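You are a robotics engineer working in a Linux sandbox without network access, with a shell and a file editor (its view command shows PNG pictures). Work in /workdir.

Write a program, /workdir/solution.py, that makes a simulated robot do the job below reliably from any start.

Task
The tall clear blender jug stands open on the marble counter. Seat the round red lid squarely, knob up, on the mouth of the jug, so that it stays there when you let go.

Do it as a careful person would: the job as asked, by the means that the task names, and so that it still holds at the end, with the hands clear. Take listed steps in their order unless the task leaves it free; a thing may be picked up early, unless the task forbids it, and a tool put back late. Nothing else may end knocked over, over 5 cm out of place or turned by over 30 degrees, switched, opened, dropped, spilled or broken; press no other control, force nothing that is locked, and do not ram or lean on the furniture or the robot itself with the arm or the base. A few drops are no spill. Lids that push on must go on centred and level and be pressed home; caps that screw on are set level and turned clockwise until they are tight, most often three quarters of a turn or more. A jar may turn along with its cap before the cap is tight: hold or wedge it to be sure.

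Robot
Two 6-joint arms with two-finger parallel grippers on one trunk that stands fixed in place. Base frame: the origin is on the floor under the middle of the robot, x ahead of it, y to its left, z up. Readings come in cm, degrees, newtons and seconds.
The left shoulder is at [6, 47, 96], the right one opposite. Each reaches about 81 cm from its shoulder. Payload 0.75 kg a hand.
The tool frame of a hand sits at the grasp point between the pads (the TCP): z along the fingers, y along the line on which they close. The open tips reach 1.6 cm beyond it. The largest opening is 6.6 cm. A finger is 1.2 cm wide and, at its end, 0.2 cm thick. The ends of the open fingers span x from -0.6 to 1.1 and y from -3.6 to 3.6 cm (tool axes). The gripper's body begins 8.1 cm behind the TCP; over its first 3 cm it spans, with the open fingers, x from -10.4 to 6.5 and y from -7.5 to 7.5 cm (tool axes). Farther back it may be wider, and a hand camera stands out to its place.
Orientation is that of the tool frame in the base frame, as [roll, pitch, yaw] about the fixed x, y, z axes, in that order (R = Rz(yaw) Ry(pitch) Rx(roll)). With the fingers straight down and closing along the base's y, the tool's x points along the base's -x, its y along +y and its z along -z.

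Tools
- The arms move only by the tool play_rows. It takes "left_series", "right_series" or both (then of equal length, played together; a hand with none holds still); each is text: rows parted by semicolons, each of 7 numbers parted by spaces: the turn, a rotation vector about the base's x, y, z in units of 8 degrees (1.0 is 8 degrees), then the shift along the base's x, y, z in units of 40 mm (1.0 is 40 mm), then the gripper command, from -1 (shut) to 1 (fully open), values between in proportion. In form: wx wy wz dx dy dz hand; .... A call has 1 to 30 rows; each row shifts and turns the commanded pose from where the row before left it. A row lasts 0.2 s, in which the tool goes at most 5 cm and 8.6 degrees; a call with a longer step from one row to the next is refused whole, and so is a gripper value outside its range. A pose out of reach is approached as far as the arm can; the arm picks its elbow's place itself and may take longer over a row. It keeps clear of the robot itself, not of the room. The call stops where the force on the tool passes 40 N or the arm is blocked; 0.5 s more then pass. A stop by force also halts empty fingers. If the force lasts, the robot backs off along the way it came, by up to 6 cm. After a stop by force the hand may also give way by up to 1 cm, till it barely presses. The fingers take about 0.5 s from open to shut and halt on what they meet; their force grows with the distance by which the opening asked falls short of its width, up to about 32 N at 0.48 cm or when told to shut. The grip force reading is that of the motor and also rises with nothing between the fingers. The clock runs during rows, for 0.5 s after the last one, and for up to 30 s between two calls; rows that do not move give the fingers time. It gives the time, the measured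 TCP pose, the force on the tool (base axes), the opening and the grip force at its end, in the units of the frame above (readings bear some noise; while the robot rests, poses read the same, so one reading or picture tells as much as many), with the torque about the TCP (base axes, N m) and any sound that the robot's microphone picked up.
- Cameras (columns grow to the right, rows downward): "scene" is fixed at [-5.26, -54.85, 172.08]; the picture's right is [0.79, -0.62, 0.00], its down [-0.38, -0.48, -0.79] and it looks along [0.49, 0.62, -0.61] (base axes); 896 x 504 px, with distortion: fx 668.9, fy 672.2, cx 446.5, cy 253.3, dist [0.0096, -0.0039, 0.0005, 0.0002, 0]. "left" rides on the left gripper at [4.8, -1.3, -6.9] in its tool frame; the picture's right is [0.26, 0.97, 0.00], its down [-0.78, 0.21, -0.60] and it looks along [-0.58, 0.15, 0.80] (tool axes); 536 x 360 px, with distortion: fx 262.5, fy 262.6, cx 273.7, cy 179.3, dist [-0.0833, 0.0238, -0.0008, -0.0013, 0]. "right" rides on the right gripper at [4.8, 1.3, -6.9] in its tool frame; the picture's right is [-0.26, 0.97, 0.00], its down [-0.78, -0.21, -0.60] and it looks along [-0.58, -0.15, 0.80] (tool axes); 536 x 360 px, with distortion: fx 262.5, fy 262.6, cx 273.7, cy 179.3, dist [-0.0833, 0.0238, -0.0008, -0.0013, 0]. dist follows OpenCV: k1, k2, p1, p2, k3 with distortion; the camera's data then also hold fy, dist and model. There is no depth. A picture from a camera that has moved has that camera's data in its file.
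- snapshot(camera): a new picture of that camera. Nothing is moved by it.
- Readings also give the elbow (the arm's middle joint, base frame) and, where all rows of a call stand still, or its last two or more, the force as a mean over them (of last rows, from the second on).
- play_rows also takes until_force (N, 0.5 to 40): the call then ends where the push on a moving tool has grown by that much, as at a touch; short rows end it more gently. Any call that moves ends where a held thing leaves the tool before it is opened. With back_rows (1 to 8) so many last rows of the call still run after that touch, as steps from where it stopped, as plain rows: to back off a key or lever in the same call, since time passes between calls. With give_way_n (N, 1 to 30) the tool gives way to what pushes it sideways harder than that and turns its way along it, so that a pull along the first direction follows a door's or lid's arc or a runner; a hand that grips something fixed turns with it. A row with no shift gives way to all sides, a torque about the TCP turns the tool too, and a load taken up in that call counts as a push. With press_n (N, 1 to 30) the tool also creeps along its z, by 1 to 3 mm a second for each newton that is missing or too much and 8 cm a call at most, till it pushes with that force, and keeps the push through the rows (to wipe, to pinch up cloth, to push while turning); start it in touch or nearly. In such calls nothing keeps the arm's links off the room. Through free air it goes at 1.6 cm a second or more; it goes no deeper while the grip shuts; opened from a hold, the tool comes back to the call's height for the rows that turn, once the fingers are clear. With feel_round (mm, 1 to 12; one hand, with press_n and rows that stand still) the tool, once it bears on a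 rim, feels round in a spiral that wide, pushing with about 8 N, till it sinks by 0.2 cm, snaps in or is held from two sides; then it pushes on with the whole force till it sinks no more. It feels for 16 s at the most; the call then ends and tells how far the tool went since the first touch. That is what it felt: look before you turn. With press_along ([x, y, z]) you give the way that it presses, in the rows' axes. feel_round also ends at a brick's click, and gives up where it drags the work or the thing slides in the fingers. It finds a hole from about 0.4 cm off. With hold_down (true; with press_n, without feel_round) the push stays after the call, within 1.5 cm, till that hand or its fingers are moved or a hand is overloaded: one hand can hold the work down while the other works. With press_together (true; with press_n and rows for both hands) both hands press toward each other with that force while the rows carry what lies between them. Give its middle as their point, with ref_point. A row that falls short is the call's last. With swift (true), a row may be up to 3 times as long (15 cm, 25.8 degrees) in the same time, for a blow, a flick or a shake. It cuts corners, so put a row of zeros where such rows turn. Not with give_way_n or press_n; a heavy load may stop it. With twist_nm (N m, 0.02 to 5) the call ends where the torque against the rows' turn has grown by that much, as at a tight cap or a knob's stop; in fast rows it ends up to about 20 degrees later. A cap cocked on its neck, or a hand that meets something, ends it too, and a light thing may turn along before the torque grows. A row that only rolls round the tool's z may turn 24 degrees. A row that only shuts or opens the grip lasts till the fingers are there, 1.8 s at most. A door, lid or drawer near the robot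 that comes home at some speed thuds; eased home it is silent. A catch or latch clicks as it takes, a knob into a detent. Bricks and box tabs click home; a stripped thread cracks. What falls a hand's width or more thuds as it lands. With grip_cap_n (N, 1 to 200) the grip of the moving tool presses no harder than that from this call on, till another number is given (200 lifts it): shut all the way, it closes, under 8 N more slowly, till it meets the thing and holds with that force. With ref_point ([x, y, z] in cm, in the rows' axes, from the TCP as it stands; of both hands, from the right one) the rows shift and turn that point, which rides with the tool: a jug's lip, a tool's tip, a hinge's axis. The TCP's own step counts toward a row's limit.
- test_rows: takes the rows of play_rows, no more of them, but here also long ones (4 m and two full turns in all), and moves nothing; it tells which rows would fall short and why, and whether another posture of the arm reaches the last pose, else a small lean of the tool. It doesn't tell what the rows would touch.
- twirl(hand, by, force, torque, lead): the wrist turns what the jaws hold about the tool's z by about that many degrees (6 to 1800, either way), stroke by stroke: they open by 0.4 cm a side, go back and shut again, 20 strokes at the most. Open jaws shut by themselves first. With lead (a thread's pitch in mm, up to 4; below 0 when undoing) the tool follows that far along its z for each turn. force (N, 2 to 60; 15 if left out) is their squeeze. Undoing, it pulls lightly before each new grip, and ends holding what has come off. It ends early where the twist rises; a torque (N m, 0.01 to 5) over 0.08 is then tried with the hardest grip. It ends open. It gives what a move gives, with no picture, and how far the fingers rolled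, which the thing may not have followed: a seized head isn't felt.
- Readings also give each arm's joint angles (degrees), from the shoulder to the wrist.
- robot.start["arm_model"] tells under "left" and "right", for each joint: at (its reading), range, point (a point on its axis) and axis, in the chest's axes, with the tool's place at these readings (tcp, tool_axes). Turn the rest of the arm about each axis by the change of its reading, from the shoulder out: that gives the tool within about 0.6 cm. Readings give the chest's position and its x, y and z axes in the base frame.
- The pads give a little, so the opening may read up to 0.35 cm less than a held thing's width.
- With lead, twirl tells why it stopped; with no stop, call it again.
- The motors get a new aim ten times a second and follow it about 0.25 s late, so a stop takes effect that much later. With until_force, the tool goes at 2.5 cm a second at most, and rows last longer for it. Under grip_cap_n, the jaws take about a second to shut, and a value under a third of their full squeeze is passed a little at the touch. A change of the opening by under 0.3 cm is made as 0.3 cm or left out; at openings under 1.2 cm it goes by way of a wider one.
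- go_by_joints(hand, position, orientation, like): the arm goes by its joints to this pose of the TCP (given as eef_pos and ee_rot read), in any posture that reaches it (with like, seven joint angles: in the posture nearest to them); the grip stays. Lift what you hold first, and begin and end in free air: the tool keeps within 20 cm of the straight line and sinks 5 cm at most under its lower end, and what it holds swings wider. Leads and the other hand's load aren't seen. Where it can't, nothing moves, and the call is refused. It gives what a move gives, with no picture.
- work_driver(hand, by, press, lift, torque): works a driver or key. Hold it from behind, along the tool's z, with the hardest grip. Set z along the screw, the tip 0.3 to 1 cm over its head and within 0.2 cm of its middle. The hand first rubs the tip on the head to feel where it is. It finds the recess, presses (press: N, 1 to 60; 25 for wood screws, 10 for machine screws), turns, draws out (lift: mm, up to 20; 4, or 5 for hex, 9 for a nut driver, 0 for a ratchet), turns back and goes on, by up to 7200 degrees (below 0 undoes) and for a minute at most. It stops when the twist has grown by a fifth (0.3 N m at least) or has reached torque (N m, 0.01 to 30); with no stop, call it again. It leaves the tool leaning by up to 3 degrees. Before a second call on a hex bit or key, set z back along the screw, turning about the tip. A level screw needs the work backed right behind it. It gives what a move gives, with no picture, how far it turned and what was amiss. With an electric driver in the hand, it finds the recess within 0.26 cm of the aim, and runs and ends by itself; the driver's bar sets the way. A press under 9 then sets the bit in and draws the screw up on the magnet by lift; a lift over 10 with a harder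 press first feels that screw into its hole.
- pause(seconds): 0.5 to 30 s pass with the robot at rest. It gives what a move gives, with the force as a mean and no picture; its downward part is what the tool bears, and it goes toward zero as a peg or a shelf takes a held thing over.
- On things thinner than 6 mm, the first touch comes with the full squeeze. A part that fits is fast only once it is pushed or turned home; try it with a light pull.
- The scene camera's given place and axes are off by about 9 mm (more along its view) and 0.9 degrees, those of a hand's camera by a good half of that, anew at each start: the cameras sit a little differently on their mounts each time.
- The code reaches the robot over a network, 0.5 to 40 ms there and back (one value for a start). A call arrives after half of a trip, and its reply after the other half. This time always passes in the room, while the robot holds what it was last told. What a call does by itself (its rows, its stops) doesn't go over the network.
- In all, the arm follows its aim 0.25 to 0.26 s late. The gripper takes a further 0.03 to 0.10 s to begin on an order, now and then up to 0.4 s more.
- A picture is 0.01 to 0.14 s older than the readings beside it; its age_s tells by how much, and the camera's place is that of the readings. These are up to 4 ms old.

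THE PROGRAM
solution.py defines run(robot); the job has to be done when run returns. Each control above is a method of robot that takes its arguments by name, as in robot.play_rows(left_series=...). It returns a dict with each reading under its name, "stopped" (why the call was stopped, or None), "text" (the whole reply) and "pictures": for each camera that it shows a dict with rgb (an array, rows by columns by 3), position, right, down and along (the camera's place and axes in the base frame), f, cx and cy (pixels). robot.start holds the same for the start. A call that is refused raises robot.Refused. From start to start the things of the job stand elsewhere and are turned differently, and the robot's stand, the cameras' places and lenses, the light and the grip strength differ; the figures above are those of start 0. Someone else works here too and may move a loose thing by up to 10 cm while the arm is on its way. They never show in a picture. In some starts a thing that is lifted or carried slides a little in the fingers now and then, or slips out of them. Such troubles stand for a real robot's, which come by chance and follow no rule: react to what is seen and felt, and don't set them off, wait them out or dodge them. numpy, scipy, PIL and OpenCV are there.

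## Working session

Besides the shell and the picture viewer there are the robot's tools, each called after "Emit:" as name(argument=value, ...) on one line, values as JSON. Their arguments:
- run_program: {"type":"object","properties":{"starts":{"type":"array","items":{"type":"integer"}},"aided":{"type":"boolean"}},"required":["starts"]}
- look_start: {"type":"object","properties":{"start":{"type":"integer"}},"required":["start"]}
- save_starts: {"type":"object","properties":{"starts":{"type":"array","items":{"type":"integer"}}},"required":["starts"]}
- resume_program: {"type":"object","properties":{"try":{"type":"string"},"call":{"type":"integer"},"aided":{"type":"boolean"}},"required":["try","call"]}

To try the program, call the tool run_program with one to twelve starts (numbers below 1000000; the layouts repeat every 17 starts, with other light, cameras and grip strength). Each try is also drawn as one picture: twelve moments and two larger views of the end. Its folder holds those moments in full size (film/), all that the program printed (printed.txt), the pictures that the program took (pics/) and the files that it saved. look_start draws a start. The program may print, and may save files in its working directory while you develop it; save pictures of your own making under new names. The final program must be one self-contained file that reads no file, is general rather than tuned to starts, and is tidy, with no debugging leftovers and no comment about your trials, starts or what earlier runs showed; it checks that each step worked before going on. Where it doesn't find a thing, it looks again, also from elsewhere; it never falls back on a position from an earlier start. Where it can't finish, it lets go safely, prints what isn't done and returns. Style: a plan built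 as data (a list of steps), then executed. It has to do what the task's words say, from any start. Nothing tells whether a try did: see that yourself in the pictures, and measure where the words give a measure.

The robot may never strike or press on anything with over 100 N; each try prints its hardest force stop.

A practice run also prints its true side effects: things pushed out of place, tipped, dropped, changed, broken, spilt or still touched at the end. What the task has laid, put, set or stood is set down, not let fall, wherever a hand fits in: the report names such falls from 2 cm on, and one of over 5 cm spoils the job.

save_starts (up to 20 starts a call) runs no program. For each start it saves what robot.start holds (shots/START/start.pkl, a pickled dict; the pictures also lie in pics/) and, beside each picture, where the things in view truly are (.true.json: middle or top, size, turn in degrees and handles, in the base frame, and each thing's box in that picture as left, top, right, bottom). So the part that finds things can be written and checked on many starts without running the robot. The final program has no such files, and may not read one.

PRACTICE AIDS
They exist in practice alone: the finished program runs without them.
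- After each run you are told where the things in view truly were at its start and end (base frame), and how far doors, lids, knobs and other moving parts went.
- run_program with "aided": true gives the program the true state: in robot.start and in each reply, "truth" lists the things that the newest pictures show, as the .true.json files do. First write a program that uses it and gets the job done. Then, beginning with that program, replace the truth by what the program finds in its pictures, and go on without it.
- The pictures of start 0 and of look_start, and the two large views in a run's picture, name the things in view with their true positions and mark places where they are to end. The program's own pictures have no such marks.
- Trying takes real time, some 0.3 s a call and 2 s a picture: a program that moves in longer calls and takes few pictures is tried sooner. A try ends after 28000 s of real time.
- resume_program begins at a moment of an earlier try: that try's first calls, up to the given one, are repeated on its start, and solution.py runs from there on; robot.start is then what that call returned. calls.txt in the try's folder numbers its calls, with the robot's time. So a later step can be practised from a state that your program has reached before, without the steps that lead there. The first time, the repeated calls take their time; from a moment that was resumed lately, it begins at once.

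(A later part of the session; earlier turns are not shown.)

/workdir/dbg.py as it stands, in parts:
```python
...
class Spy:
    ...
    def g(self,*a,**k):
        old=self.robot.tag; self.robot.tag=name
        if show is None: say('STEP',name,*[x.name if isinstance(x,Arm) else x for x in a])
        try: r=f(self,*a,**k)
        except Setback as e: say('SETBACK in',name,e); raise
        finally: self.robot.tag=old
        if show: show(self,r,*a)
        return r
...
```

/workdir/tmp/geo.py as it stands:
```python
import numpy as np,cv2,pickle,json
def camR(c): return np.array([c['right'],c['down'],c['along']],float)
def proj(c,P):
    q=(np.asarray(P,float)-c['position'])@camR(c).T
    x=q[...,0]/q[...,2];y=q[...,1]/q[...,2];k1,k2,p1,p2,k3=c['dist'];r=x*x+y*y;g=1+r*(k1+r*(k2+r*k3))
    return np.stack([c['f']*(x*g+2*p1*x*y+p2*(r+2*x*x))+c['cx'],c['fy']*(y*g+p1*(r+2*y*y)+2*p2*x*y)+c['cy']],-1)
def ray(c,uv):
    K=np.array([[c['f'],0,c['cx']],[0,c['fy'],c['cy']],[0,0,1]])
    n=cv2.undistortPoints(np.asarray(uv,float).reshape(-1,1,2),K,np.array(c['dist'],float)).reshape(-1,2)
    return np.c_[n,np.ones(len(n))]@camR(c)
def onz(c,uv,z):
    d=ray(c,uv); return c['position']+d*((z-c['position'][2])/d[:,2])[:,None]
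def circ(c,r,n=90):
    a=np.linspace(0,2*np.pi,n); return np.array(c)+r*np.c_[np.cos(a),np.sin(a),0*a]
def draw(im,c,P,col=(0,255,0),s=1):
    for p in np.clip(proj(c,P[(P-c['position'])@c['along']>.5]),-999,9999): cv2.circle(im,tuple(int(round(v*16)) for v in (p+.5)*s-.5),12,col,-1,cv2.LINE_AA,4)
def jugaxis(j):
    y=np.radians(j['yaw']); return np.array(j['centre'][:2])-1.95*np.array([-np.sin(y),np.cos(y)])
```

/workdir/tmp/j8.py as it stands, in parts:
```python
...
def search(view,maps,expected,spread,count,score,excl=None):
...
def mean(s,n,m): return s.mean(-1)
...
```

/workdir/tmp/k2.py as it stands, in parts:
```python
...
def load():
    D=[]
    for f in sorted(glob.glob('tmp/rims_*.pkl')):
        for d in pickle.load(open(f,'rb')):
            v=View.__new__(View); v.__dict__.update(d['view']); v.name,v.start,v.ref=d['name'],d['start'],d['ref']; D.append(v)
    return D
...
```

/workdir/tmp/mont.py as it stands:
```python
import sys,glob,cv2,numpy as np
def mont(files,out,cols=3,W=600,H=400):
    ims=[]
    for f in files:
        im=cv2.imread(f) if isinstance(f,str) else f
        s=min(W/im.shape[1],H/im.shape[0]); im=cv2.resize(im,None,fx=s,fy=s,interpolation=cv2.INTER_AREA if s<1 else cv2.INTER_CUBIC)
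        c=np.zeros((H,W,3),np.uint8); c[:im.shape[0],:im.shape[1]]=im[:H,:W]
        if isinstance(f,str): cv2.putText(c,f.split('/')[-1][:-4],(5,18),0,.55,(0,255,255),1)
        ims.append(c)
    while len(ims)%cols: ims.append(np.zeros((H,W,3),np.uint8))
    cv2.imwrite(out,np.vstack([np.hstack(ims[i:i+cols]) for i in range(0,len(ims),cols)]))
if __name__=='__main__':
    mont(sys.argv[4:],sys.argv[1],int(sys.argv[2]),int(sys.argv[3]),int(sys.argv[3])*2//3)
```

```bash
cd /workdir && cat src/e_jug.py src/f_arm.py dbg.py mk.sh tmp/sum3.py
```

```text
# ------------------------------------------------------------- seeing the jug

def jug_outline(view, pose, rim_count, side_count, radius=RIM_RADIUS):
    """Pixels and outward normals round the rim (near half first), then down the jug's two sides.
    A jug's pose is that of its rim."""
    centre, axis = pose[..., None, :3], axis_of(pose)[..., None, :]
    sight = view.origin - centre
    above = (sight * axis).sum(-1, keepdims=True)
    near = unit(sight - above * axis)
    across = np.cross(axis, near)
    angles = ((np.arange(rim_count) + 0.5) / rim_count - 0.25)[:, None] * 2 * np.pi
    radial = np.cos(angles) * near + np.sin(angles) * across
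    points, tangents = [centre + radius * radial], [np.cross(radial, axis)]
    grazing = np.clip((radius + TAPER * above) / (sight * near).sum(-1, keepdims=True), -0.99, 0.99)
    depths = np.linspace(0.5, 0.6 * JUG_HEIGHT, side_count)[:, None]
    for side in (1, -1):
        radial = grazing * near + side * np.sqrt(1 - grazing ** 2) * across
        down = -axis - TAPER * radial
        points.append(centre + radius * radial + depths * down)
        tangents.append(np.broadcast_to(side * down, points[-1].shape))
    return view.curve(np.concatenate(points, -2), np.concatenate(tangents, -2))


def line_maps(view):
    """For each direction and pixel, from 0 to 1, whether a line or edge runs there.
    A faint line counts as much as a bold one, for the jug is clear."""
    shade = view.rgb.mean(2)
    y, x = np.mgrid[-10:11, -10:11]
    strength = []
    for angle in np.arange(DIRECTIONS) * np.pi / DIRECTIONS:
        across, along = x * np.cos(angle) + y * np.sin(angle), y * np.cos(angle) - x * np.sin(angle)
        bell = np.exp(-across ** 2 / 2 - along ** 2 / 32)
        bell /= bell.sum()
        edge, ridge = across * bell, (1 - across ** 2) * bell
        strength.append(np.hypot(cv2.filter2D(shade, -1, edge), cv2.filter2D(shade, -1, ridge - ridge.sum() * bell)))
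    strength = np.array(strength)
    rival = maximum_filter(strength, (7, 5, 5), mode=("wrap", "nearest", "nearest"))
    return (strength / (rival + 1e-6)) ** 2 * strength ** 2 / (strength ** 2 + 0.25)


def outline_support(view, maps, poses, rim_count, side_count):
    """How well the line maps bear out each point of a jug's outline, and which points show."""
    pixels, normals = jug_outline(view, poses, rim_count, side_count)
    direction = np.round(np.arctan2(normals[..., 1], normals[..., 0]) * DIRECTIONS / np.pi).astype(int)
    u, v = np.moveaxis(np.clip(np.round(pixels), 0, view.size - 1).astype(int), -1, 0)
    return maps[direction % DIRECTIONS, v, u], view.shows(pixels)


def search_jug(view, expected, spread, count):
    """The best fitting jug within `spread` of the expected pose, and its score."""
    random = np.random.default_rng(0)
    maps = line_maps(view)

    def scores(maps, poses, *counts):
        support, shown = outline_support(view, maps, poses, *counts)
        looks_open = (unit(view.origin - poses[..., :3]) * axis_of(poses)).sum(-1) > 0.2
        return np.where(shown, support, CHANCE).mean(-1) * looks_open

    lenient = maximum_filter(maps, (1, 5, 5))
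    poses = expected + random.uniform(-1, 1, (count, 5)) * spread
    rough = np.concatenate([scores(lenient, part, 24, 4) for part in np.array_split(poses, count // 10000)])
    poses = poses[np.argsort(-rough)[:300]]
    step = np.minimum(spread, [1, 1, 1, 0.06, 0.06])
    for size in (0.6, 0.5, 0.4, 0.3, 0.3, 0.2, 0.2, 0.15, 0.1, 0.1, 0.07, 0.05):
        trials = poses[:, None] + random.normal(size=(len(poses), 24, 5)) * size * step
        trials[:, 0] = poses
        trials = np.clip(trials, expected - spread, expected + spread)
        score = scores(maps, trials, 64, 10)
        order = np.argsort(-score.max(1))[:max(len(poses) * 2 // 3, 10)]
        poses = trials[order, score.argmax(1)[order]]
    return poses[0], score.max()


def fit_rim(view, pose):
    """Fit the rim to a fraction of a pixel. Its near half shows as a thin bright line; along its far
    half and down the sides the hazy wall ends on a darker background. Where the halves meet,
    the marks run together and are left out."""
    rim_count, side_count = 120, 24
    index = np.arange(rim_count + 2 * side_count)
    on_line = index < rim_count // 2
    usable = (index >= rim_count) | (np.abs(index % (rim_count // 2) - (rim_count - 2) / 4) < 0.21 * rim_count)
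    shade = blurred(view.rgb.mean(2), 0.7)

    def outline(x):
        line = jug_outline(view, x, rim_count, side_count, RIM_RADIUS)
        edge = jug_outline(view, x, rim_count, side_count, WALL_RADIUS)
        return [np.where(on_line[:, None], a, b) for a, b in zip(line, edge)]

    for reach, slack in ((5, 1.5), (4, 0.8), (2.5, 0.5), (1.5, 0.4)):
        pixels, normals = outline(pose)
        steps = np.arange(-reach, reach + 0.01, 0.125)
        alongs = np.linspace(-2, 2, 5)[:, None, None, None] * (normals[:, None, ::-1] * [1, -1])

        def profile(shift):
            return sample(shade, pixels[:, None] + (steps[:, None] + shift) * normals[:, None] + alongs).mean(0)

        line = profile(0) - (profile(-2) + profile(2)) / 2
        edge = profile(-0.75) - profile(0.75)
        response = np.where(on_line[:, None], 2 * line, edge)
        peak = response.argmax(1)
        strength = np.maximum(response.max(1), 0) * usable * view.shows(pixels) * (peak > 0) * (peak < len(steps) - 1)
        weight, found = strength / (strength + 6), pixels + steps[peak, None] * normals

        def misfit(x):
            miss = ((outline(x)[0] - found) * normals).sum(1)
            return weight * np.sign(miss) * np.sqrt(np.log1p((miss / slack) ** 2))

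        pose = least_squares(misfit, pose, x_scale=[1, 1, 1, 0.1, 0.1], xtol=1e-6, max_nfev=30).x
    return pose


def onto_plane(view, pose, point, normal=UP):
    """Where the line of sight to a thing meets the plane through a point."""
    sight = pose[:3] - view.origin
    return view.origin + sight * ((point - view.origin) @ normal) / (sight @ normal)


# ------------------------------------------------------------------- the arms

class Setback(Exception):
    """A step did not work; the job is planned anew from how things now stand."""


def hand_axes(heading, tilt):
    """Tool axes for fingers that point along a heading, raised by `tilt` from straight down."""
    heading, tilt = np.radians([heading, tilt])
    z = np.array([np.sin(tilt) * np.cos(heading), np.sin(tilt) * np.sin(heading), -np.cos(tilt)])
    y = np.array([-np.sin(heading), np.cos(heading), 0.0])
    return np.column_stack([np.cross(y, z), y, z])


class Arm:
    """One arm with its hand camera. The soft joints trail their commands, so every move is
    reckoned from the measured pose."""

    def __init__(self, robot, readings, name):
        self.robot, self.readings, self.name = robot, readings, name
        self.side = 1 if name == "left" else -1
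        self.shoulder = np.array(readings["chest position"]) + robot.start["arm_model"][name]["point"][1]
        self.grip = OPEN
        self.camera_offset = np.zeros(3)
        self.heard_snap = False

    @property
    def tcp(self):
        return np.array(self.readings[self.name + "_eef_pos"], float)

    @property
    def axes(self):
        return Rotation.from_euler("xyz", self.readings[self.name + "_ee_rot"], degrees=True).as_matrix()

    @property
    def opening(self):
        return self.readings[self.name + "_opening"]

    @property
    def holding(self):
        return self.grip == SHUT and self.opening > 1.5 * KNOB_RADIUS

    @property
    def forward(self):
        return unit(flat(self.axes[:, 2]))

    def heading_to(self, point):
        return np.degrees(np.arctan2(*(point[:2] - self.shoulder[:2])[::-1]))

    def stretch(self, position, axes):
        """The distance from the shoulder to the wrist with the hand at this pose."""
        return np.linalg.norm(position - WRIST_TO_TCP * axes[:, 2] - self.shoulder)

    def play(self, count, by=STILL, turn=STILL, **options):
        """Shift (cm) and turn (rotation vector, degrees) in equal rows; tells what stopped them."""
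        row = " ".join(f"{v:.5f}" for v in (*(turn / 8 / count), *(by / 4 / count), self.grip))
        reply = self.robot.play_rows(**{self.name + "_series": ";".join([row] * count)}, **options)
        self.readings.update(reply)
        sounds = str(reply.get("heard"))
        self.heard_snap |= "snap" in sounds or "click" in sounds
        return reply["stopped"]

    def shift(self, by, turn=STILL, pace=1.5):
        """Go straight, by about `pace` cm a row at most."""
        count = int(max(np.linalg.norm(by) / pace, np.linalg.norm(turn) / (2 * pace))) + 1
        stopped = self.play(min(count, 30), by, turn)
        if stopped:
            raise Setback(f"the {self.name} arm {stopped}")

    def turn_to(self, axes):
        return Rotation.from_matrix(axes @ self.axes.T).as_rotvec(degrees=True)

    def move(self, position, axes=None, pace=3.0):
        self.shift(position - self.tcp, STILL if axes is None else self.turn_to(axes), pace)

    def nudge(self, by, turn=STILL, tolerance=0.15, pace=1.5):
        """Shift the hand by this much as measured, making up for what the joints lag."""
        goal = self.tcp + by
        self.shift(by if np.linalg.norm(by) > 1 else 0.7 * by, turn, pace)
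        for _ in range(5):
            miss = goal - self.tcp
            if np.linalg.norm(miss) < tolerance:
                break
            self.shift(0.6 * miss)

    def lower(self, by):
        """Sink the last few millimetres in small steps, holding to the line down to the goal."""
        goal = self.tcp + by
        for _ in range(int(-by[2] / 0.2) + 3):
            miss = goal - self.tcp
            if miss[2] > -0.05:
                break
            self.shift(0.7 * flat(miss) + max(miss[2], -0.2) * UP)

    def set_down(self):
        """Sink until what is held bears on something."""
        for _ in range(10):
            height = self.tcp[2]
            self.play(8, press_n=6, press_along=[0, 0, -1])
            if height - self.tcp[2] < 0.15:
                return
        raise Setback("the lid finds nothing to stand on")

    def press(self):
        """Press straight down, ever harder, and ease off; tells whether a snap was heard. The hand
        is steered to keep its place and lean, so that it does not pull the work aside."""
        place, axes, depth = self.tcp, self.axes, 0.0
        self.heard_snap = False
        while not self.heard_snap and depth < PRESS_DEPTH + place[2] - self.tcp[2]:
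            if place[2] - self.tcp[2] > 2:
                raise Setback("the lid finds nothing to stand on")
            turn = self.turn_to(axes) + PRESS_TURN * np.cross(UP, self.forward)
            if self.play(2, flat(place - self.tcp) - PRESS_STEP * UP, turn):
                return self.heard_snap
            depth += PRESS_STEP
        self.play(6, -2 * UP, until_force=0.5)      # a stop at a touch takes the load off
        return self.heard_snap

    def set_grip(self, grip):
        self.grip = grip
        self.play(3)

    def shot(self, picture=None):
        picture = picture or self.robot.snapshot(camera=self.name)["pictures"][self.name]
        return View(picture), self.tcp, self.axes, self.opening

    def look(self):
        view, tcp, axes, opening = self.shot()
        view.origin = view.origin + axes @ self.camera_offset
        mask_fingers(view, tcp, axes, opening)
        return view

# ---- development only: record calls, pictures and truth
import pickle
_out=open('trace.txt','w')
def say(*a): print(*a,file=_out,flush=True)
class Spy:
    def __init__(s,robot):
        s.robot=robot; s.start=robot.start; s.Refused=robot.Refused; s.r=dict(robot.start); s.log=[]; s.T={}; s.tag=''; s.note(robot.start); s.n=0
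    def note(s,r):
        for t in r.get('truth',[]): s.T[t['name']]=t
    @property
    def lid(s): return np.array(s.T['blender lid']['centre'])
    @property
    def jug(s):
        j=s.T['blender jug']; y=np.radians(j['yaw']); return np.array([*(np.array(j['centre'][:2])-1.95*np.array([-np.sin(y),np.cos(y)])),110.5])
    def play_rows(s,**k):
        r=s.robot.play_rows(**k); s.r=r; s.n+=1
        h='left' if 'left_series' in k else 'right'
        d=np.array([[float(v) for v in row.split()] for row in k[h+'_series'].split(';')])
        say('    #%d %.1f'%(s.n,r['t']),h[0],'by',(d[:,3:6].sum(0)*4).round(2),'at',r[h+'_eef_pos'],'p%.1f'%r[h+'_ee_rot'][1],'F',r[h+'_wrist_force'],'J',[int(r[h+'_joint angles'][i]) for i in (3,4,5)],'op',r[h+'_opening'],k.get('press_n',''),('STOP '+r['stopped']) if r['stopped'] else '',('HEARD '+r['heard']) if r.get('heard') else '')
        return r
    def snapshot(s,camera):
        r=s.robot.snapshot(camera=camera); s.note(r); s.n+=1
        seen={t['name']:t for t in r.get('truth',[]) if 'blender' in t['name']}
        s.log.append(dict(tag=s.tag,cam=camera,pic=r['pictures'][camera],truth=seen,read={k:v for k,v in s.r.items() if k not in('pictures','truth','text','arm_model')}))
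        say('  snap',len(s.log)-1,'#%d'%s.n,s.tag,camera,*([] if not seen else ['lid',s.lid,s.T['blender lid'].get('tilt'),'jug',s.jug[:2].round(2),s.T['blender jug'].get('tilt')]))
        return r
    def __getattr__(s,n): return getattr(s.robot,n)
def _tagged(name,show=None):
    f=getattr(Job,name)
    def g(self,*a,**k):
        old=self.robot.tag; self.robot.tag=name
        if show is None: say('STEP',name,*[x.name if isinstance(x,Arm) else x for x in a])
        try: r=f(self,*a,**k)
        except Setback as e: say('SETBACK in',name,e); raise
        finally: self.robot.tag=old
        if show: show(self,r,*a)
        return r
    setattr(Job,name,g)
def _hold(self,r,arm,*a):
    m=way_to_knob(arm,self.held_lid(arm),0,0); g=self.in_hand
    say('HOLD op',arm.opening,'miss',np.round([m@arm.forward,m@np.cross(UP,arm.forward),m[2]],2),'axis',np.degrees(np.arctan2(g[1][:2],-g[1][2])).round(1))
def _over(self,r,*a):
    t=self.robot.lid-self.robot.jug-2*UP if self.robot.T else STILL
    say('OVER',r[0].round(2),'true',t.round(2),'turn',r[1].round(1))
for n in ('take','grip_anew','set_on_deck','watch_jug','hold_over','seat','let_go','confirm','clear_hands'): _tagged(n)
_tagged('calibrate',lambda s,r,a:say(a.name,'offset',a.camera_offset.round(3)))
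_tagged('survey',lambda s,r,*a:say('SURVEY',s.lid[:3].round(1),s.jug.round(1)))
_tagged('find_rim',lambda s,r,*a:say('RIM',s.rim[:3].round(2),np.degrees(s.rim[3:]).round(1)))
_tagged('gauge_rim_plane',lambda s,r,*a:say('MOUTH',None if s.rim_plane is None else (s.rim_plane-s.rim).round(2)))
_tagged('jug_unmoved',lambda s,r,*a:r or say('SETBACK-ish jug shifted'))
_tagged('check_hold',_hold); _tagged('lid_over_mouth',_over)
_search=search_jug
def search_jug(*a):
    p,s=_search(*a); say('JUGSCORE %.2f'%s,p.round(2)); return p,s
_run=run
def run(robot):
    spy=Spy(robot)
    try: _run(spy)
    finally: pickle.dump(spy.log,open('log.pkl','wb'))
#!/bin/sh
cat src/a_head.py src/b_geom.py src/c_fingers.py src/d_lid.py src/e_jug.py src/f_arm.py src/g_job.py "$@" > solution.py && python3 -m pyflakes solution.py 2>/dev/null; python3 -c "import ast;ast.parse(open('solution.py').read())"
import sys,re,glob
for d in sum((sorted(glob.glob(a)) for a in sys.argv[1:]),[]):
    out=[]; over=None
    for l in open(d+'/trace.txt'):
        w=l.split()
        if l.startswith('STEP take'): out.append('| take %s %s %s:'%(w[2][0],w[3],w[4]))
        elif l.startswith('STEP grip_anew'): out.append('REGRIP')
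        elif l.startswith('STEP seat'): out.append('seat')
        elif l.startswith('HOLD'): out.append('%.1f'%-float(re.search(r'miss \[(.*?)\]',l).group(1).split()[2]))
        elif l.startswith('OVER'):
            v=[[float(x) for x in g.split()] for g in re.findall(r'\[(.*?)\]',l)]; over=v; out.append('o')
        elif l.startswith('MOUTH'): out.append('FAILEDPRESS(true %.2f %.2f; plane %s)'%(*over[1][:2],'no' if 'None' in l else 'yes'))
        elif l.startswith('SETBACK') and not (out and out[-1].startswith('SB')): out.append('SB<%s>'%' '.join(w[2:])[:70])
        elif 'HEARD snap' in l: out.append('SNAP(true %.2f %.2f; J4 %s; Fz %s)'%(*over[1][:2],re.search(r'J \[(\d+)',l).group(1),re.search(r'F \[.*?, .*?, (.*?)\]',l).group(1)))
        elif 'passed its limit' in l: out.append('40N')
    print(d[5:],' '.join(out))
```

```bash
cd /workdir && ls runs | tail -20; grep -h -i "SURVEY\|Could not" runs/023_*13*/trace.txt runs/023_*_6*/trace.txt 2>/dev/null | head -30; cat tmp/reach.py
```

```text
021_start102
021_start103
021_start104
021_start105
021_start106
021_start107
021_start108
021_start109
021_start110
021_start111
022_start11
022_start15
022_start3
022_start4
023_start11
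023_start13
023_start16
023_start4
023_start6
023_start7
  snap 2 #10 survey right lid [ 43.4 -14.6  92. ] 0 jug [44.47  7.09] 0
SURVEY [ 42.7 -12.5  90. ] [ 45.3   7.2 110.5]
  snap 11 #44 survey scene lid [29.8 -8.   2. ] 180 jug [44.47  7.09] 0
  snap 12 #46 survey right lid [29.8 -8.   2. ] 180 jug [44.47  7.09] 0
  snap 13 #49 survey left lid [29.8 -8.   2. ] 180 jug [44.47  7.09] 0
  snap 14 #52 survey right lid [29.8 -8.   2. ] 180 jug [44.47  7.09] 0
  snap 15 #55 survey left lid [29.8 -8.   2. ] 180 jug [44.47  7.09] 0
  snap 16 #58 survey right lid [29.8 -8.   2. ] 180 jug [44.47  7.09] 0
  snap 17 #61 survey left lid [29.8 -8.   2. ] 180 jug [44.47  7.09] 0
SETBACK in survey the lid is nowhere in sight
  snap 18 #65 survey scene lid [29.8 -8.   2. ] 180 jug [44.47  7.09] 0
  snap 19 #67 survey right lid [29.8 -8.   2. ] 180 jug [44.47  7.09] 0
  snap 20 #70 survey left lid [29.8 -8.   2. ] 180 jug [44.47  7.09] 0
  snap 21 #73 survey right lid [29.8 -8.   2. ] 180 jug [44.47  7.09] 0
  snap 22 #76 survey left lid [29.8 -8.   2. ] 180 jug [44.47  7.09] 0
  snap 23 #79 survey right lid [29.8 -8.   2. ] 180 jug [44.47  7.09] 0
  snap 24 #82 survey left lid [29.8 -8.   2. ] 180 jug [44.47  7.09] 0
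SETBACK in survey the lid is nowhere in sight
  snap 25 #86 survey scene lid [29.8 -8.   2. ] 180 jug [44.47  7.09] 0
  snap 26 #88 survey right lid [29.8 -8.   2. ] 180 jug [44.47  7.09] 0
  snap 27 #91 survey left lid [29.8 -8.   2. ] 180 jug [44.47  7.09] 0
  snap 28 #94 survey right lid [29.8 -8.   2. ] 180 jug [44.47  7.09] 0
  snap 29 #97 survey left lid [29.8 -8.   2. ] 180 jug [44.47  7.09] 0
  snap 30 #100 survey right lid [29.8 -8.   2. ] 180 jug [44.47  7.09] 0
  snap 31 #103 survey left lid [29.8 -8.   2. ] 180 jug [44.47  7.09] 0
SETBACK in survey the lid is nowhere in sight
  snap 32 #107 survey scene lid [29.8 -8.   2. ] 180 jug [44.47  7.09] 0
  snap 33 #109 survey right lid [29.8 -8.   2. ] 180 jug [44.47  7.09] 0
  snap 34 #112 survey left lid [29.8 -8.   2. ] 180 jug [44.47  7.09] 0
  snap 35 #115 survey right lid [29.8 -8.   2. ] 180 jug [44.47  7.09] 0
import json,glob,numpy as np
def unit(v): return v/np.linalg.norm(v)
def zax(h,t):
    h,t=np.radians([h,t]); return np.array([np.sin(t)*np.cos(h),np.sin(t)*np.sin(h),-np.cos(t)])
for s in range(17):
    f=glob.glob(f'shots/{s}/pics/*scene*.true.json')[0]
    T=json.load(open(f)); T=T if isinstance(T,list) else T.get('things',T)
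    D={t['name']:t for t in T}
    j=D['blender jug']; y=np.radians(j['yaw']); c=np.array(j['centre'][:2])-1.95*np.array([-np.sin(y),np.cos(y)])
    l=np.array(D['blender lid']['centre'][:2])
    out=[]
    for name,sh in (('R',np.array([6,-47,96.])),('L',np.array([6,47,96.]))):
        hj=np.degrees(np.arctan2(*(c-sh[:2])[::-1]))
        st={t:np.linalg.norm(np.r_[c,118]-1.2*zax(hj,90)-20*zax(hj,t)-sh) for t in (52,56,60,64)}
        best=(0,)
        for h in range(-88,89,2):
            for t in range(44,61,2):
                z=zax(h,t); k=np.r_[l,94]; w=k-1.2*zax(h,90)-20*z
                if np.linalg.norm(w-sh)>57.5: continue
                pts=np.vstack([np.linspace(k-7*zax(h,90),w,5),np.linspace(w,sh,12)])
                room=np.linalg.norm(pts[:,:2]-c,axis=1).min()
                if room>best[0]: best=(round(float(room),1),h,t)
        out.append((name,[round(float(v),1) for v in st.values()],best))
    print(s,out[0][:2],out[1][0],out[1][2])
```

```bash
cd /workdir && grep -h "SURVEY\|STEP take" runs/023_start6/trace.txt; python3 tmp/reach.py; python3 - <<'E'
import json,glob,numpy as np
for s in range(17):
    f=glob.glob(f'shots/{s}/pics/*scene*.true.json')[0]
    T=json.load(open(f)); T=T if isinstance(T,list) else T.get('things',T)
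    D={t['name']:t for t in T}
    j=D['blender jug']; y=np.radians(j['yaw']); c=np.array(j['centre'][:2])-1.95*np.array([-np.sin(y),np.cos(y)])
    print(s,'jug',c.round(1),'yaw',j['yaw'],'lid',D['blender lid']['centre'],[(k,v['centre']) for k,v in D.items() if 'blender' not in k][:6] if s<3 else '')
E
```

```text
SURVEY [ 38.1 -20.5  90. ] [ 42.1   3.4 110.5]
STEP take right 0 40
SURVEY [ 32.7 -20.   90. ] [ 42.1   3.4 110.5]
STEP take right 0 40
SURVEY [ 32.6 -20.4  90. ] [ 42.1   3.4 110.5]
STEP take right 0 52
0 ('R', [65.6, 64.3, 63.0, 61.8]) L (0,)
1 ('R', [61.1, 59.8, 58.6, 57.3]) L (0,)
2 ('R', [66.0, 64.7, 63.5, 62.3]) L (21.6, -10, 60)
3 ('R', [60.9, 59.6, 58.3, 57.1]) L (12.7, -48, 60)
4 ('R', [58.6, 57.3, 56.0, 54.7]) L (16.1, -28, 60)
5 ('R', [63.3, 62.0, 60.8, 59.6]) L (20.2, -18, 60)
6 ('R', [56.8, 55.5, 54.2, 52.9]) L (18.3, -48, 60)
7 ('R', [61.5, 60.2, 58.9, 57.7]) L (14.7, -10, 60)
8 ('R', [65.8, 64.5, 63.3, 62.1]) L (18.4, -20, 60)
9 ('R', [68.2, 66.9, 65.7, 64.5]) L (26.3, -14, 60)
10 ('R', [58.3, 57.0, 55.7, 54.5]) L (18.9, -2, 60)
11 ('R', [60.1, 58.8, 57.5, 56.3]) L (0,)
12 ('R', [60.3, 59.0, 57.7, 56.5]) L (18.6, -38, 60)
13 ('R', [60.2, 58.8, 57.6, 56.3]) L (19.7, -28, 60)
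14 ('R', [66.1, 64.8, 63.6, 62.4]) L (23.5, -4, 56)
15 ('R', [61.8, 60.5, 59.2, 58.0]) L (16.4, -16, 60)
16 ('R', [60.6, 59.2, 58.0, 56.7]) L (17.9, -14, 60)
0 jug [48.6 12. ] yaw -175.0 lid [51.0, -15.4, 92.0] [('wine bottle cap', [50.5, -44.5, 121.1]), ('wine bottle', [50.5, -44.5, 106.3]), ('wine cooler', [50.5, -44.5, 99.5]), ('kitchen roll', [50.0, -32.0, 102.7]), ('kitchen roll stand', [50.0, -32.0, 106.7]), ('pale green towel', [50.3, 46.5, 90.7])]
1 jug [49.7  4.5] yaw 87.0 lid [50.2, -14.4, 92.0] [('wine bottle cap', [50.5, -49.5, 121.1]), ('wine bottle', [50.5, -49.5, 106.3]), ('kitchen roll', [50.0, -37.0, 102.7]), ('wine cooler', [50.5, -49.5, 99.5]), ('kitchen roll stand', [50.0, -37.0, 106.7]), ('pale green towel', [50.3, 41.5, 90.7])]
2 jug [47.4 13.6] yaw -180.0 lid [47.0, -8.0, 92.0] [('wine bottle', [45.5, -44.5, 106.3]), ('wine cooler', [45.5, -44.5, 99.5]), ('kitchen roll', [45.0, -32.0, 102.7]), ('kitchen roll stand', [45.0, -32.0, 106.7]), ('pale green towel', [45.3, 46.5, 90.7]), ('white tray', [45.3, 47.5, 91.3])]
3 jug [50.9  3. ] yaw -90.0 lid [49.5, -14.4, 92.0] 
4 jug [46.8  2.9] yaw 89.0 lid [44.3, -14.0, 92.0] 
5 jug [48.2  9.1] yaw 108.0 lid [45.3, -10.9, 92.0] 
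6 jug [42.4  3.5] yaw 169.0 lid [38.8, -19.9, 92.0] 
7 jug [45.9  8. ] yaw -90.0 lid [48.6, -7.3, 92.0] 
8 jug [50.8 10.8] yaw 17.0 lid [50.8, -8.8, 92.0] 
9 jug [47.5 16.5] yaw 147.0 lid [45.5, -10.0, 92.0] 
10 jug [32.9 11.2] yaw -65.0 lid [36.3, -9.2, 92.0] 
11 jug [45.   6.6] yaw 97.0 lid [48.9, -16.4, 92.0] 
12 jug [41.6  9.2] yaw -179.0 lid [42.3, -17.0, 92.0] 
13 jug [44.5  7.1] yaw 166.0 lid [43.4, -14.6, 92.0] 
14 jug [48.2 13.1] yaw 167.0 lid [43.1, -7.5, 92.0] 
15 jug [47.5  7.3] yaw 96.0 lid [47.7, -9.7, 92.0] 
16 jug [45.   7.3] yaw -16.0 lid [44.2, -10.6, 92.0] 
```

View /workdir/start0/pics/000_scene.png

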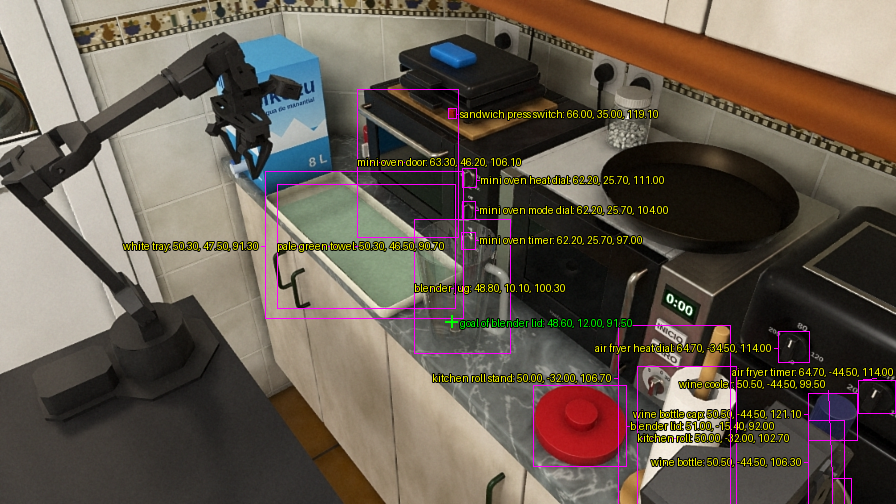

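```bash
cd /workdir && ls runs/023_start11 runs/023_start11/film | head -40; cat tmp/show.py; grep -h "RIM\|SURVEY" runs/02[23]_*/trace.txt | head -5; python3 - <<'E'
import glob,re,numpy as np
for d in sorted(glob.glob('runs/02[23]_*')):
    tj=tl=None; out=[]
    for l in open(d+'/trace.txt'):
        m=re.search(r'lid \[(.*?)\].*jug \[(.*?)\]',l)
        if m: tl=np.array(m.group(1).split(),float); tj=np.array(m.group(2).split(),float)
        if l.startswith('SURVEY'):
            a,b=[np.array(g.split(),float) for g in re.findall(r'\[(.*?)\]',l)]
            out.append('survey lid %s jug %s'%((a-tl)[:2].round(1),(b[:2]-tj).round(1)))
        if l.startswith('RIM') and len(out)<2:
            a,b=[np.array(g.split(),float) for g in re.findall(r'\[(.*?)\]',l)]
            out.append('rim %s %s'%((a-np.r_[tj,110.5]).round(1),b))
    print(d,out[:2])
E
```

```text
runs/023_start11:
calls.txt
film
film.png
log.pkl
pics
printed.txt
solution.py
trace.txt

runs/023_start11/film:
00_0s.png
01_6s.png
02_19s.png
03_26s.png
04_37s.png
05_44s.png
06_54s.png
07_59s.png
08_71s.png
09_77s.png
10_88s.png
11_90s.png
import sys,pickle,cv2,numpy as np
sys.path.insert(0,'tmp')
from mont import mont
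from geo import *
def load(run): return pickle.load(open(f'runs/{run}/log.pkl','rb'))
def im(e,over=True):
    c=e['pic']; i=c['rgb'][:,:,::-1].copy()
    if over:
        t=e['truth']
        if 'blender lid' in t:
            l=np.array(t['blender lid']['centre']); draw(i,c,circ(l+[0,0,.2],6.9)); draw(i,c,circ(l+[0,0,2],2.3,40))
        if 'blender jug' in t: draw(i,c,circ([*jugaxis(t['blender jug']),110.5],6.6,50),(255,255,0))
    cv2.putText(i,e['tag'],(5,15),0,.5,(0,255,255),1)
    return i
if __name__=='__main__':
    ims=[]
    for a in sys.argv[3:]:
        run,idx=a.split(':'); L=load(run)
        ims+=[im(L[int(k)]) for k in idx.split(',')]
    mont(ims,'tmp/m.png',int(sys.argv[1]),int(sys.argv[2]),int(sys.argv[2])*360//536)
SURVEY [ 50.5 -18.8  90. ] [ 45.2   5.8 110.5]
RIM [ 46.     6.25 110.11] [-0.2  2. ]
RIM [ 46.23   6.12 109.98] [-0.5  2.3]
RIM [ 46.22   6.08 109.94] [-0.5  2.3]
RIM [ 46.25   6.01 109.92] [-0.7  2.1]
runs/022_start11 ['survey lid [ 1.6 -2.4] jug [ 0.2 -0.8]', 'rim [ 1.  -0.4 -0.4] [-0.2  2. ]']
runs/022_start15 ['survey lid [ 0.4 -2.2] jug [ 0.4 -2.4]', 'rim [ 0.6  0.3 -0.9] [1.  0.3]']
runs/022_start3 ['survey lid [2.4 0. ] jug [2.8 0.4]', 'survey lid [2.4 0. ] jug [2.8 0.4]']
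runs/022_start4 ['survey lid [-0.7  1.4] jug [-0.5  1.5]', 'rim [ 0.7  0.9 -1.5] [ 1.5 -2. ]']
runs/023_start11 ['survey lid [ 1.6 -2.4] jug [ 0.2 -0.8]', 'rim [-0.2  0.1  0.4] [-0.3  2.6]']
runs/023_start13 ['survey lid [-0.7  2.1] jug [0.8 0.1]']
runs/023_start16 ['survey lid [-0.7 -0.9] jug [-0.4 -1.5]', 'rim [ 0.7 -0.2 -0.2] [-1.7 -3.2]']
runs/023_start4 ['survey lid [-0.7  1.4] jug [-0.5  1.5]', 'rim [ 1.3  1.8 -0.7] [ 1.  -1.8]']
runs/023_start6 ['survey lid [-0.7 -0.6] jug [-0.3 -0.1]', 'survey lid [-0.7 -0.3] jug [-0.3 -0.1]']
runs/023_start7 ['survey lid [ 0.6 -0.6] jug [ 0.8 -0.4]', 'rim [1.3 0.3 0. ] [-1.6 -0.9]']
```

```bash
cd /workdir && python3 - <<'E'
import cv2,numpy as np
ims=[cv2.imread(f'runs/023_start11/film/{n}.png') for n in ('02_19s','03_26s','04_37s','05_44s')]
print(ims[0].shape)
m=np.vstack([np.hstack(ims[:2]),np.hstack(ims[2:])])
cv2.imwrite('tmp/m.png',m)
E
```

```text
(400, 640, 3)
```

View /workdir/tmp/m.png

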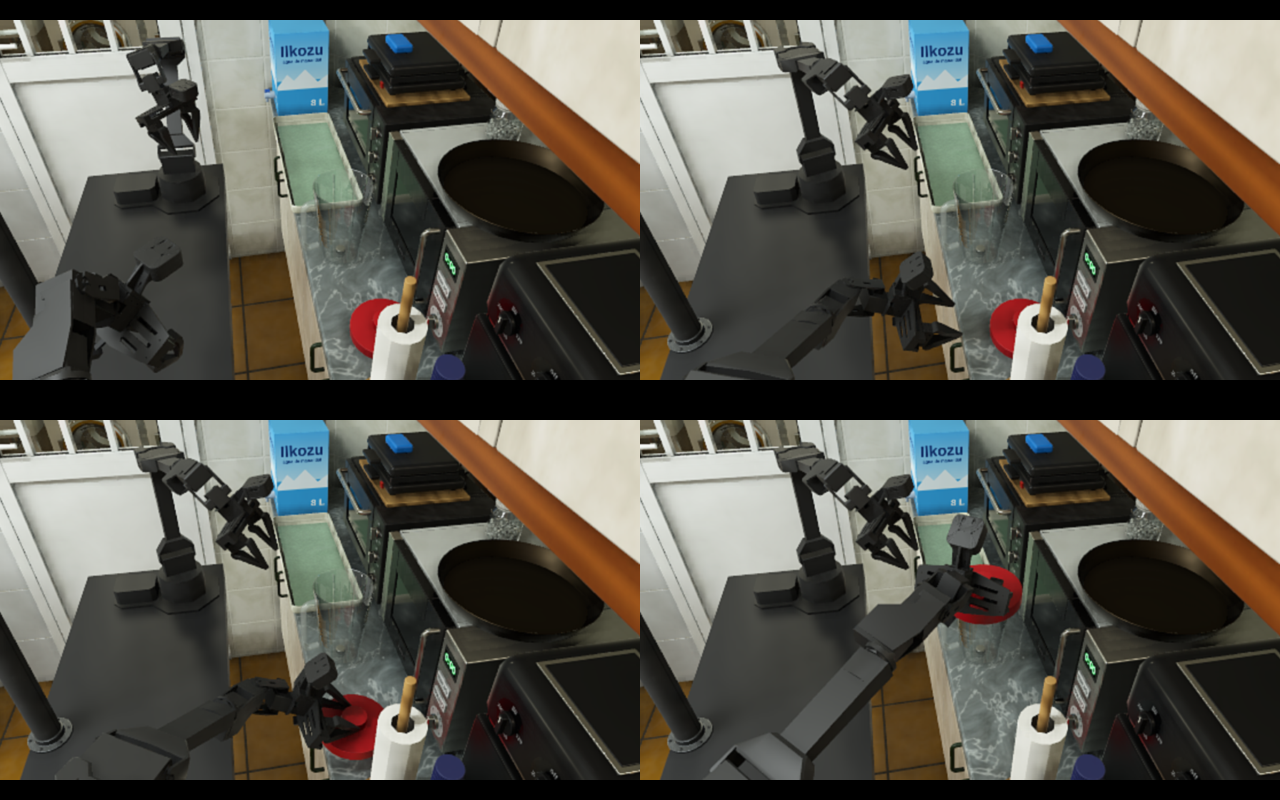

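```bash
cd /workdir && cat > tmp/relay.py <<'E'
import json,glob,sys,numpy as np
def hand_axes(heading, tilt):
    heading, tilt = np.radians([heading, tilt])
    z = np.array([np.sin(tilt) * np.cos(heading), np.sin(tilt) * np.sin(heading), -np.cos(tilt)])
    y = np.array([-np.sin(heading), np.cos(heading), 0.0])
    return np.column_stack([np.cross(y, z), y, z])
SH=np.array([6,47,96.])
hp=[]
for z,w,xs in ((0,3.6,(-.6,1.1)),(-4,5.5,(-1.5,2)),(-8.1,7.5,(-3,3)),(-11.1,7.5,(-3,3)),(-8.1,3.5,(6.5,)),(-11,3.5,(6.5,)),(-14,4.5,(-4,4)),(-20,4.5,(-4,4)),(-9,3,(-10.4,))):
    for x in xs:
        for y in (-w,w): hp.append((x,y,z))
hp=np.array(hp)
def clear(P,c,d):
    r=P[:,:2]-c; rad=np.linalg.norm(r,axis=1)
    wall=np.hypot(np.maximum(rad-(6.6-0.09*np.clip(110.5-P[:,2],0,21)),0),np.maximum(P[:,2]-110.5,0))
    dz=np.maximum(np.maximum(P[:,2]-108.5,94-P[:,2]),0)
    a=r@d; b=r@np.array([-d[1],d[0]])
    h=np.sqrt(np.maximum(np.maximum(a-10.5,5-a),0)**2+np.maximum(abs(b)-1,0)**2+dz**2)
    return wall.min(),h.min(),np.hypot(np.maximum(rad-10.5,0),dz).min()
R,BACK,LIM,T=[float(a) for a in sys.argv[1:5]]
for s in (0,2,5,8,9,14,7,15):
    f=glob.glob(f'shots/{s}/pics/*scene*.true.json')[0]
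    TT=json.load(open(f)); TT=TT if isinstance(TT,list) else TT.get('things',TT)
    D={t['name']:t for t in TT}
    j=D['blender jug']; y=np.radians(j['yaw']); d=np.array([-np.sin(y),np.cos(y)]); c=np.array(j['centre'][:2])-1.95*d
    l=np.array(D['blender lid']['centre'][:2]); edge=D['kitchen roll']['centre'][0]-10
    x=min(l[0],c[0])-BACK; spot=np.array([x,c[1]-np.sqrt(R**2-(c[0]-x)**2)])
    print(s,'edge',edge,'lid',l,'jug',c.round(1),'spot',spot.round(1))
    for u in (90,100,105,108,111,113,115):
        for h in range(0,-70,-2):
            A=hand_axes(h,T); tcp=np.r_[spot,u+3.9]-1.2*hand_axes(h,90)[:,2]
            if np.linalg.norm(tcp-20*A[:,2]-SH)<LIM: break
        print('    under',u,'h',h,'st %.1f'%np.linalg.norm(tcp-20*A[:,2]-SH),'wall %.1f handle %.1f anyhandle %.1f'%clear(tcp+hp@A.T,c,d))
E
python3 tmp/relay.py 20 3 58.5 62
```

```text
0 edge 40.0 lid [ 51.  -15.4] jug [48.6 12. ] spot [45.6 -7.7]
    under 90 h -2 st 58.4 wall 9.8 handle 6.7 anyhandle 4.9
    under 100 h -10 st 58.2 wall 7.5 handle 6.4 anyhandle 4.0
    under 105 h -16 st 58.4 wall 7.7 handle 6.3 anyhandle 4.1
    under 108 h -22 st 58.3 wall 6.9 handle 6.6 anyhandle 5.0
    under 111 h -30 st 58.3 wall 7.3 handle 8.0 anyhandle 6.8
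    under 113 h -36 st 58.5 wall 8.4 handle 9.4 anyhandle 7.6
    under 115 h -50 st 58.5 wall 8.2 handle 10.9 anyhandle 8.5
2 edge 35.0 lid [47. -8.] jug [47.4 13.6] spot [44.  -6.2]
    under 90 h 0 st 57.0 wall 10.3 handle 6.5 anyhandle 5.5
    under 100 h -2 st 58.5 wall 9.1 handle 6.4 anyhandle 5.3
    under 105 h -10 st 58.0 wall 8.6 handle 6.2 anyhandle 5.1
    under 108 h -14 st 58.2 wall 8.6 handle 6.6 anyhandle 5.7
    under 111 h -20 st 58.3 wall 9.0 handle 8.0 anyhandle 7.6
    under 113 h -24 st 58.5 wall 9.8 handle 9.4 anyhandle 9.2
    under 115 h -32 st 58.2 wall 10.6 handle 11.0 anyhandle 9.8
5 edge 35.0 lid [ 45.3 -10.9] jug [48.2  9.1] spot [ 42.3 -10. ]
    under 90 h -6 st 58.2 wall 10.5 handle 7.1 anyhandle 5.7
    under 100 h -14 st 58.1 wall 8.2 handle 6.3 anyhandle 4.7
    under 105 h -20 st 58.3 wall 8.3 handle 5.5 anyhandle 4.7
    under 108 h -26 st 58.2 wall 7.8 handle 6.2 anyhandle 5.3
    under 111 h -34 st 58.2 wall 7.9 handle 8.1 anyhandle 7.2
    under 113 h -40 st 58.4 wall 8.8 handle 8.5 anyhandle 8.1
    under 115 h -56 st 58.5 wall 8.5 handle 9.2 anyhandle 8.6
8 edge 40.0 lid [50.8 -8.8] jug [50.8 10.8] spot [47.8 -8.9]
    under 90 h -10 st 58.0 wall 8.4 handle 16.8 anyhandle 3.6
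    under 100 h -18 st 58.1 wall 6.2 handle 15.9 anyhandle 2.9
    under 105 h -26 st 58.2 wall 5.6 handle 14.6 anyhandle 2.3
    under 108 h -32 st 58.4 wall 5.1 handle 14.4 anyhandle 4.3
    under 111 h -46 st 58.5 wall 5.9 handle 14.0 anyhandle 4.9
    under 113 h -68 st 60.0 wall 5.0 handle 13.0 anyhandle 6.5
    under 115 h -68 st 61.0 wall 6.8 handle 14.3 anyhandle 8.5
9 edge 35.0 lid [ 45.5 -10. ] jug [47.5 16.5] spot [42.5 -2.8]
    under 90 h 0 st 53.4 wall 11.1 handle 6.0 anyhandle 6.0
    under 100 h 0 st 55.6 wall 10.2 handle 6.0 anyhandle 6.0
    under 105 h 0 st 57.4 wall 10.1 handle 6.6 anyhandle 6.4
    under 108 h -2 st 58.1 wall 10.3 handle 7.0 anyhandle 7.0
    under 111 h -6 st 58.4 wall 10.8 handle 8.4 anyhandle 8.3
    under 113 h -10 st 58.4 wall 11.4 handle 9.7 anyhandle 9.7
    under 115 h -16 st 58.1 wall 12.2 handle 11.2 anyhandle 11.1
14 edge 35.0 lid [43.1 -7.5] jug [48.2 13.1] spot [40.1 -5.2]
    under 90 h 0 st 54.8 wall 12.1 handle 7.4 anyhandle 6.7
    under 100 h 0 st 57.0 wall 11.2 handle 7.4 anyhandle 6.7
    under 105 h -2 st 58.2 wall 10.6 handle 7.3 anyhandle 6.7
    under 108 h -6 st 58.3 wall 10.6 handle 8.0 anyhandle 7.2
    under 111 h -12 st 58.1 wall 11.0 handle 9.0 anyhandle 8.5
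    under 113 h -16 st 58.1 wall 11.6 handle 10.2 anyhandle 9.8
    under 115 h -20 st 58.3 wall 12.5 handle 11.6 anyhandle 11.3
7 edge 35.0 lid [48.6 -7.3] jug [45.9  8. ] spot [ 42.9 -11.8]
    under 90 h -12 st 58.3 wall 8.0 handle 16.6 anyhandle 3.2
    under 100 h -20 st 58.4 wall 5.9 handle 15.3 anyhandle 2.7
    under 105 h -28 st 58.3 wall 5.2 handle 15.2 anyhandle 2.0
    under 108 h -34 st 58.5 wall 4.8 handle 14.6 anyhandle 4.3
    under 111 h -46 st 58.4 wall 5.9 handle 13.7 anyhandle 4.9
    under 113 h -68 st 59.3 wall 5.0 handle 12.7 anyhandle 6.5
    under 115 h -68 st 60.3 wall 6.8 handle 14.2 anyhandle 8.5
15 edge 35.0 lid [47.7 -9.7] jug [47.5  7.3] spot [ 44.5 -12.5]
    under 90 h -16 st 58.4 wall 7.4 handle 7.5 anyhandle 2.6
    under 100 h -26 st 58.2 wall 5.0 handle 5.5 anyhandle 1.7
    under 105 h -34 st 58.4 wall 4.1 handle 5.5 anyhandle 1.6
    under 108 h -44 st 58.4 wall 3.5 handle 6.2 anyhandle 2.7
    under 111 h -68 st 59.6 wall 3.3 handle 7.0 anyhandle 4.5
    under 113 h -68 st 60.6 wall 5.0 handle 8.8 anyhandle 6.5
    under 115 h -68 st 61.6 wall 6.8 handle 10.6 anyhandle 8.5
```

```bash
cd /workdir && cat > tmp/bias.py <<'E'
import sys,re,glob,numpy as np
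for d in sum((sorted(glob.glob(a)) for a in sys.argv[1:]),[]):
    try: lines=open(d+'/trace.txt').read().splitlines()
    except: continue
    errs=[]; w=None; plane=False; rim=None; post={}
    for l in lines:
        if l.startswith('STEP watch_jug'): w=l.split()[2]; plane=False
        m=re.match(r'\s+#\d+ \S+ ([lr]) by .* at \[(.*?)\]',l)
        if m: post[m.group(1)]=np.array(m.group(2).split(','),float)
        if l.startswith('RIM'): rim=np.array(re.findall(r'\[(.*?)\]',l)[0].split(),float)
        if l.startswith('MOUTH') and 'None' not in l: plane=True
        if l.startswith('OVER') and not plane:
            v=[np.array(g.split(),float) for g in re.findall(r'\[(.*?)\]',l)]
            if not v[1].any(): continue
            s=(rim-post[w[0]])[:2]; s/=np.linalg.norm(s); e=v[0]-v[1]
            if v[1][2]<3: errs.append([e[:2]@s,e[:2]@[-s[1],s[0]],e[2]])
    if errs: print(d[5:],w,'est-true along/across/up',np.mean(errs,0).round(2),'n',len(errs))
E
python3 tmp/bias.py 'runs/01[6-9]_*' 'runs/02*'; python3 - <<'E'
import pickle
s=pickle.load(open('/workdir/shots/0/start.pkl','rb'))
print(s['arm_model']['left']['range'], s['arm_model']['left']['at'])
E
```

```text
016_start1 right est-true along/across/up [-0.04  0.07  0.03] n 8
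016_start2 right est-true along/across/up [-0.19  0.01  0.11] n 8
016_start4 right est-true along/across/up [-0.03 -0.08  0.03] n 14
016_start6 right est-true along/across/up [-0.2   0.12  0.1 ] n 9
016_start8 right est-true along/across/up [0.02 0.14 0.01] n 9
016_start9 right est-true along/across/up [0.03 0.01 0.01] n 9
019_start11 right est-true along/across/up [-0.09  0.    0.04] n 3
019_start12 right est-true along/across/up [-0.03 -0.    0.06] n 3
019_start13 right est-true along/across/up [-0.27 -0.1   0.13] n 5
019_start3 right est-true along/across/up [-0.06  0.07  0.04] n 2
019_start5 right est-true along/across/up [-0.06  0.15 -0.06] n 2
019_start7 right est-true along/across/up [-0.05  0.07  0.03] n 4
020_start14 right est-true along/across/up [ 0.12 -0.02 -0.  ] n 2
020_start15 right est-true along/across/up [-0.09  0.1   0.1 ] n 2
020_start16 right est-true along/across/up [0.04 0.03 0.  ] n 1
020_start17 right est-true along/across/up [-0.36  0.1   0.2 ] n 2
020_start27 right est-true along/across/up [-0.32 -0.21  0.22] n 1
020_start28 right est-true along/across/up [ 0.15 -0.01 -0.02] n 2
022_start11 right est-true along/across/up [-0.78 -0.01  0.37] n 8
022_start15 left est-true along/across/up [-0.53 -0.03  0.21] n 2
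022_start3 right est-true along/across/up [-0.04  0.04  0.  ] n 1
023_start11 left est-true along/across/up [ 0.22 -0.12 -0.14] n 1
023_start16 left est-true along/across/up [-0.44  0.17  0.06] n 1
023_start4 left est-true along/across/up [ 0.11 -0.01  0.03] n 1
023_start6 left est-true along/across/up [-0.85 -0.02  0.36] n 1
023_start7 left est-true along/across/up [-0.45  0.21  0.12] n 1
[[-175.0, 175.0], [-104.0, 70.0], [0.0, 0.0], [2.0, 178.0], [-175.0, 175.0], [-105.0, 126.0], [-175.0, 175.0]] [-0.04, -19.32, 0.0, 90.81, 0.05, 108.91, -0.04]
```

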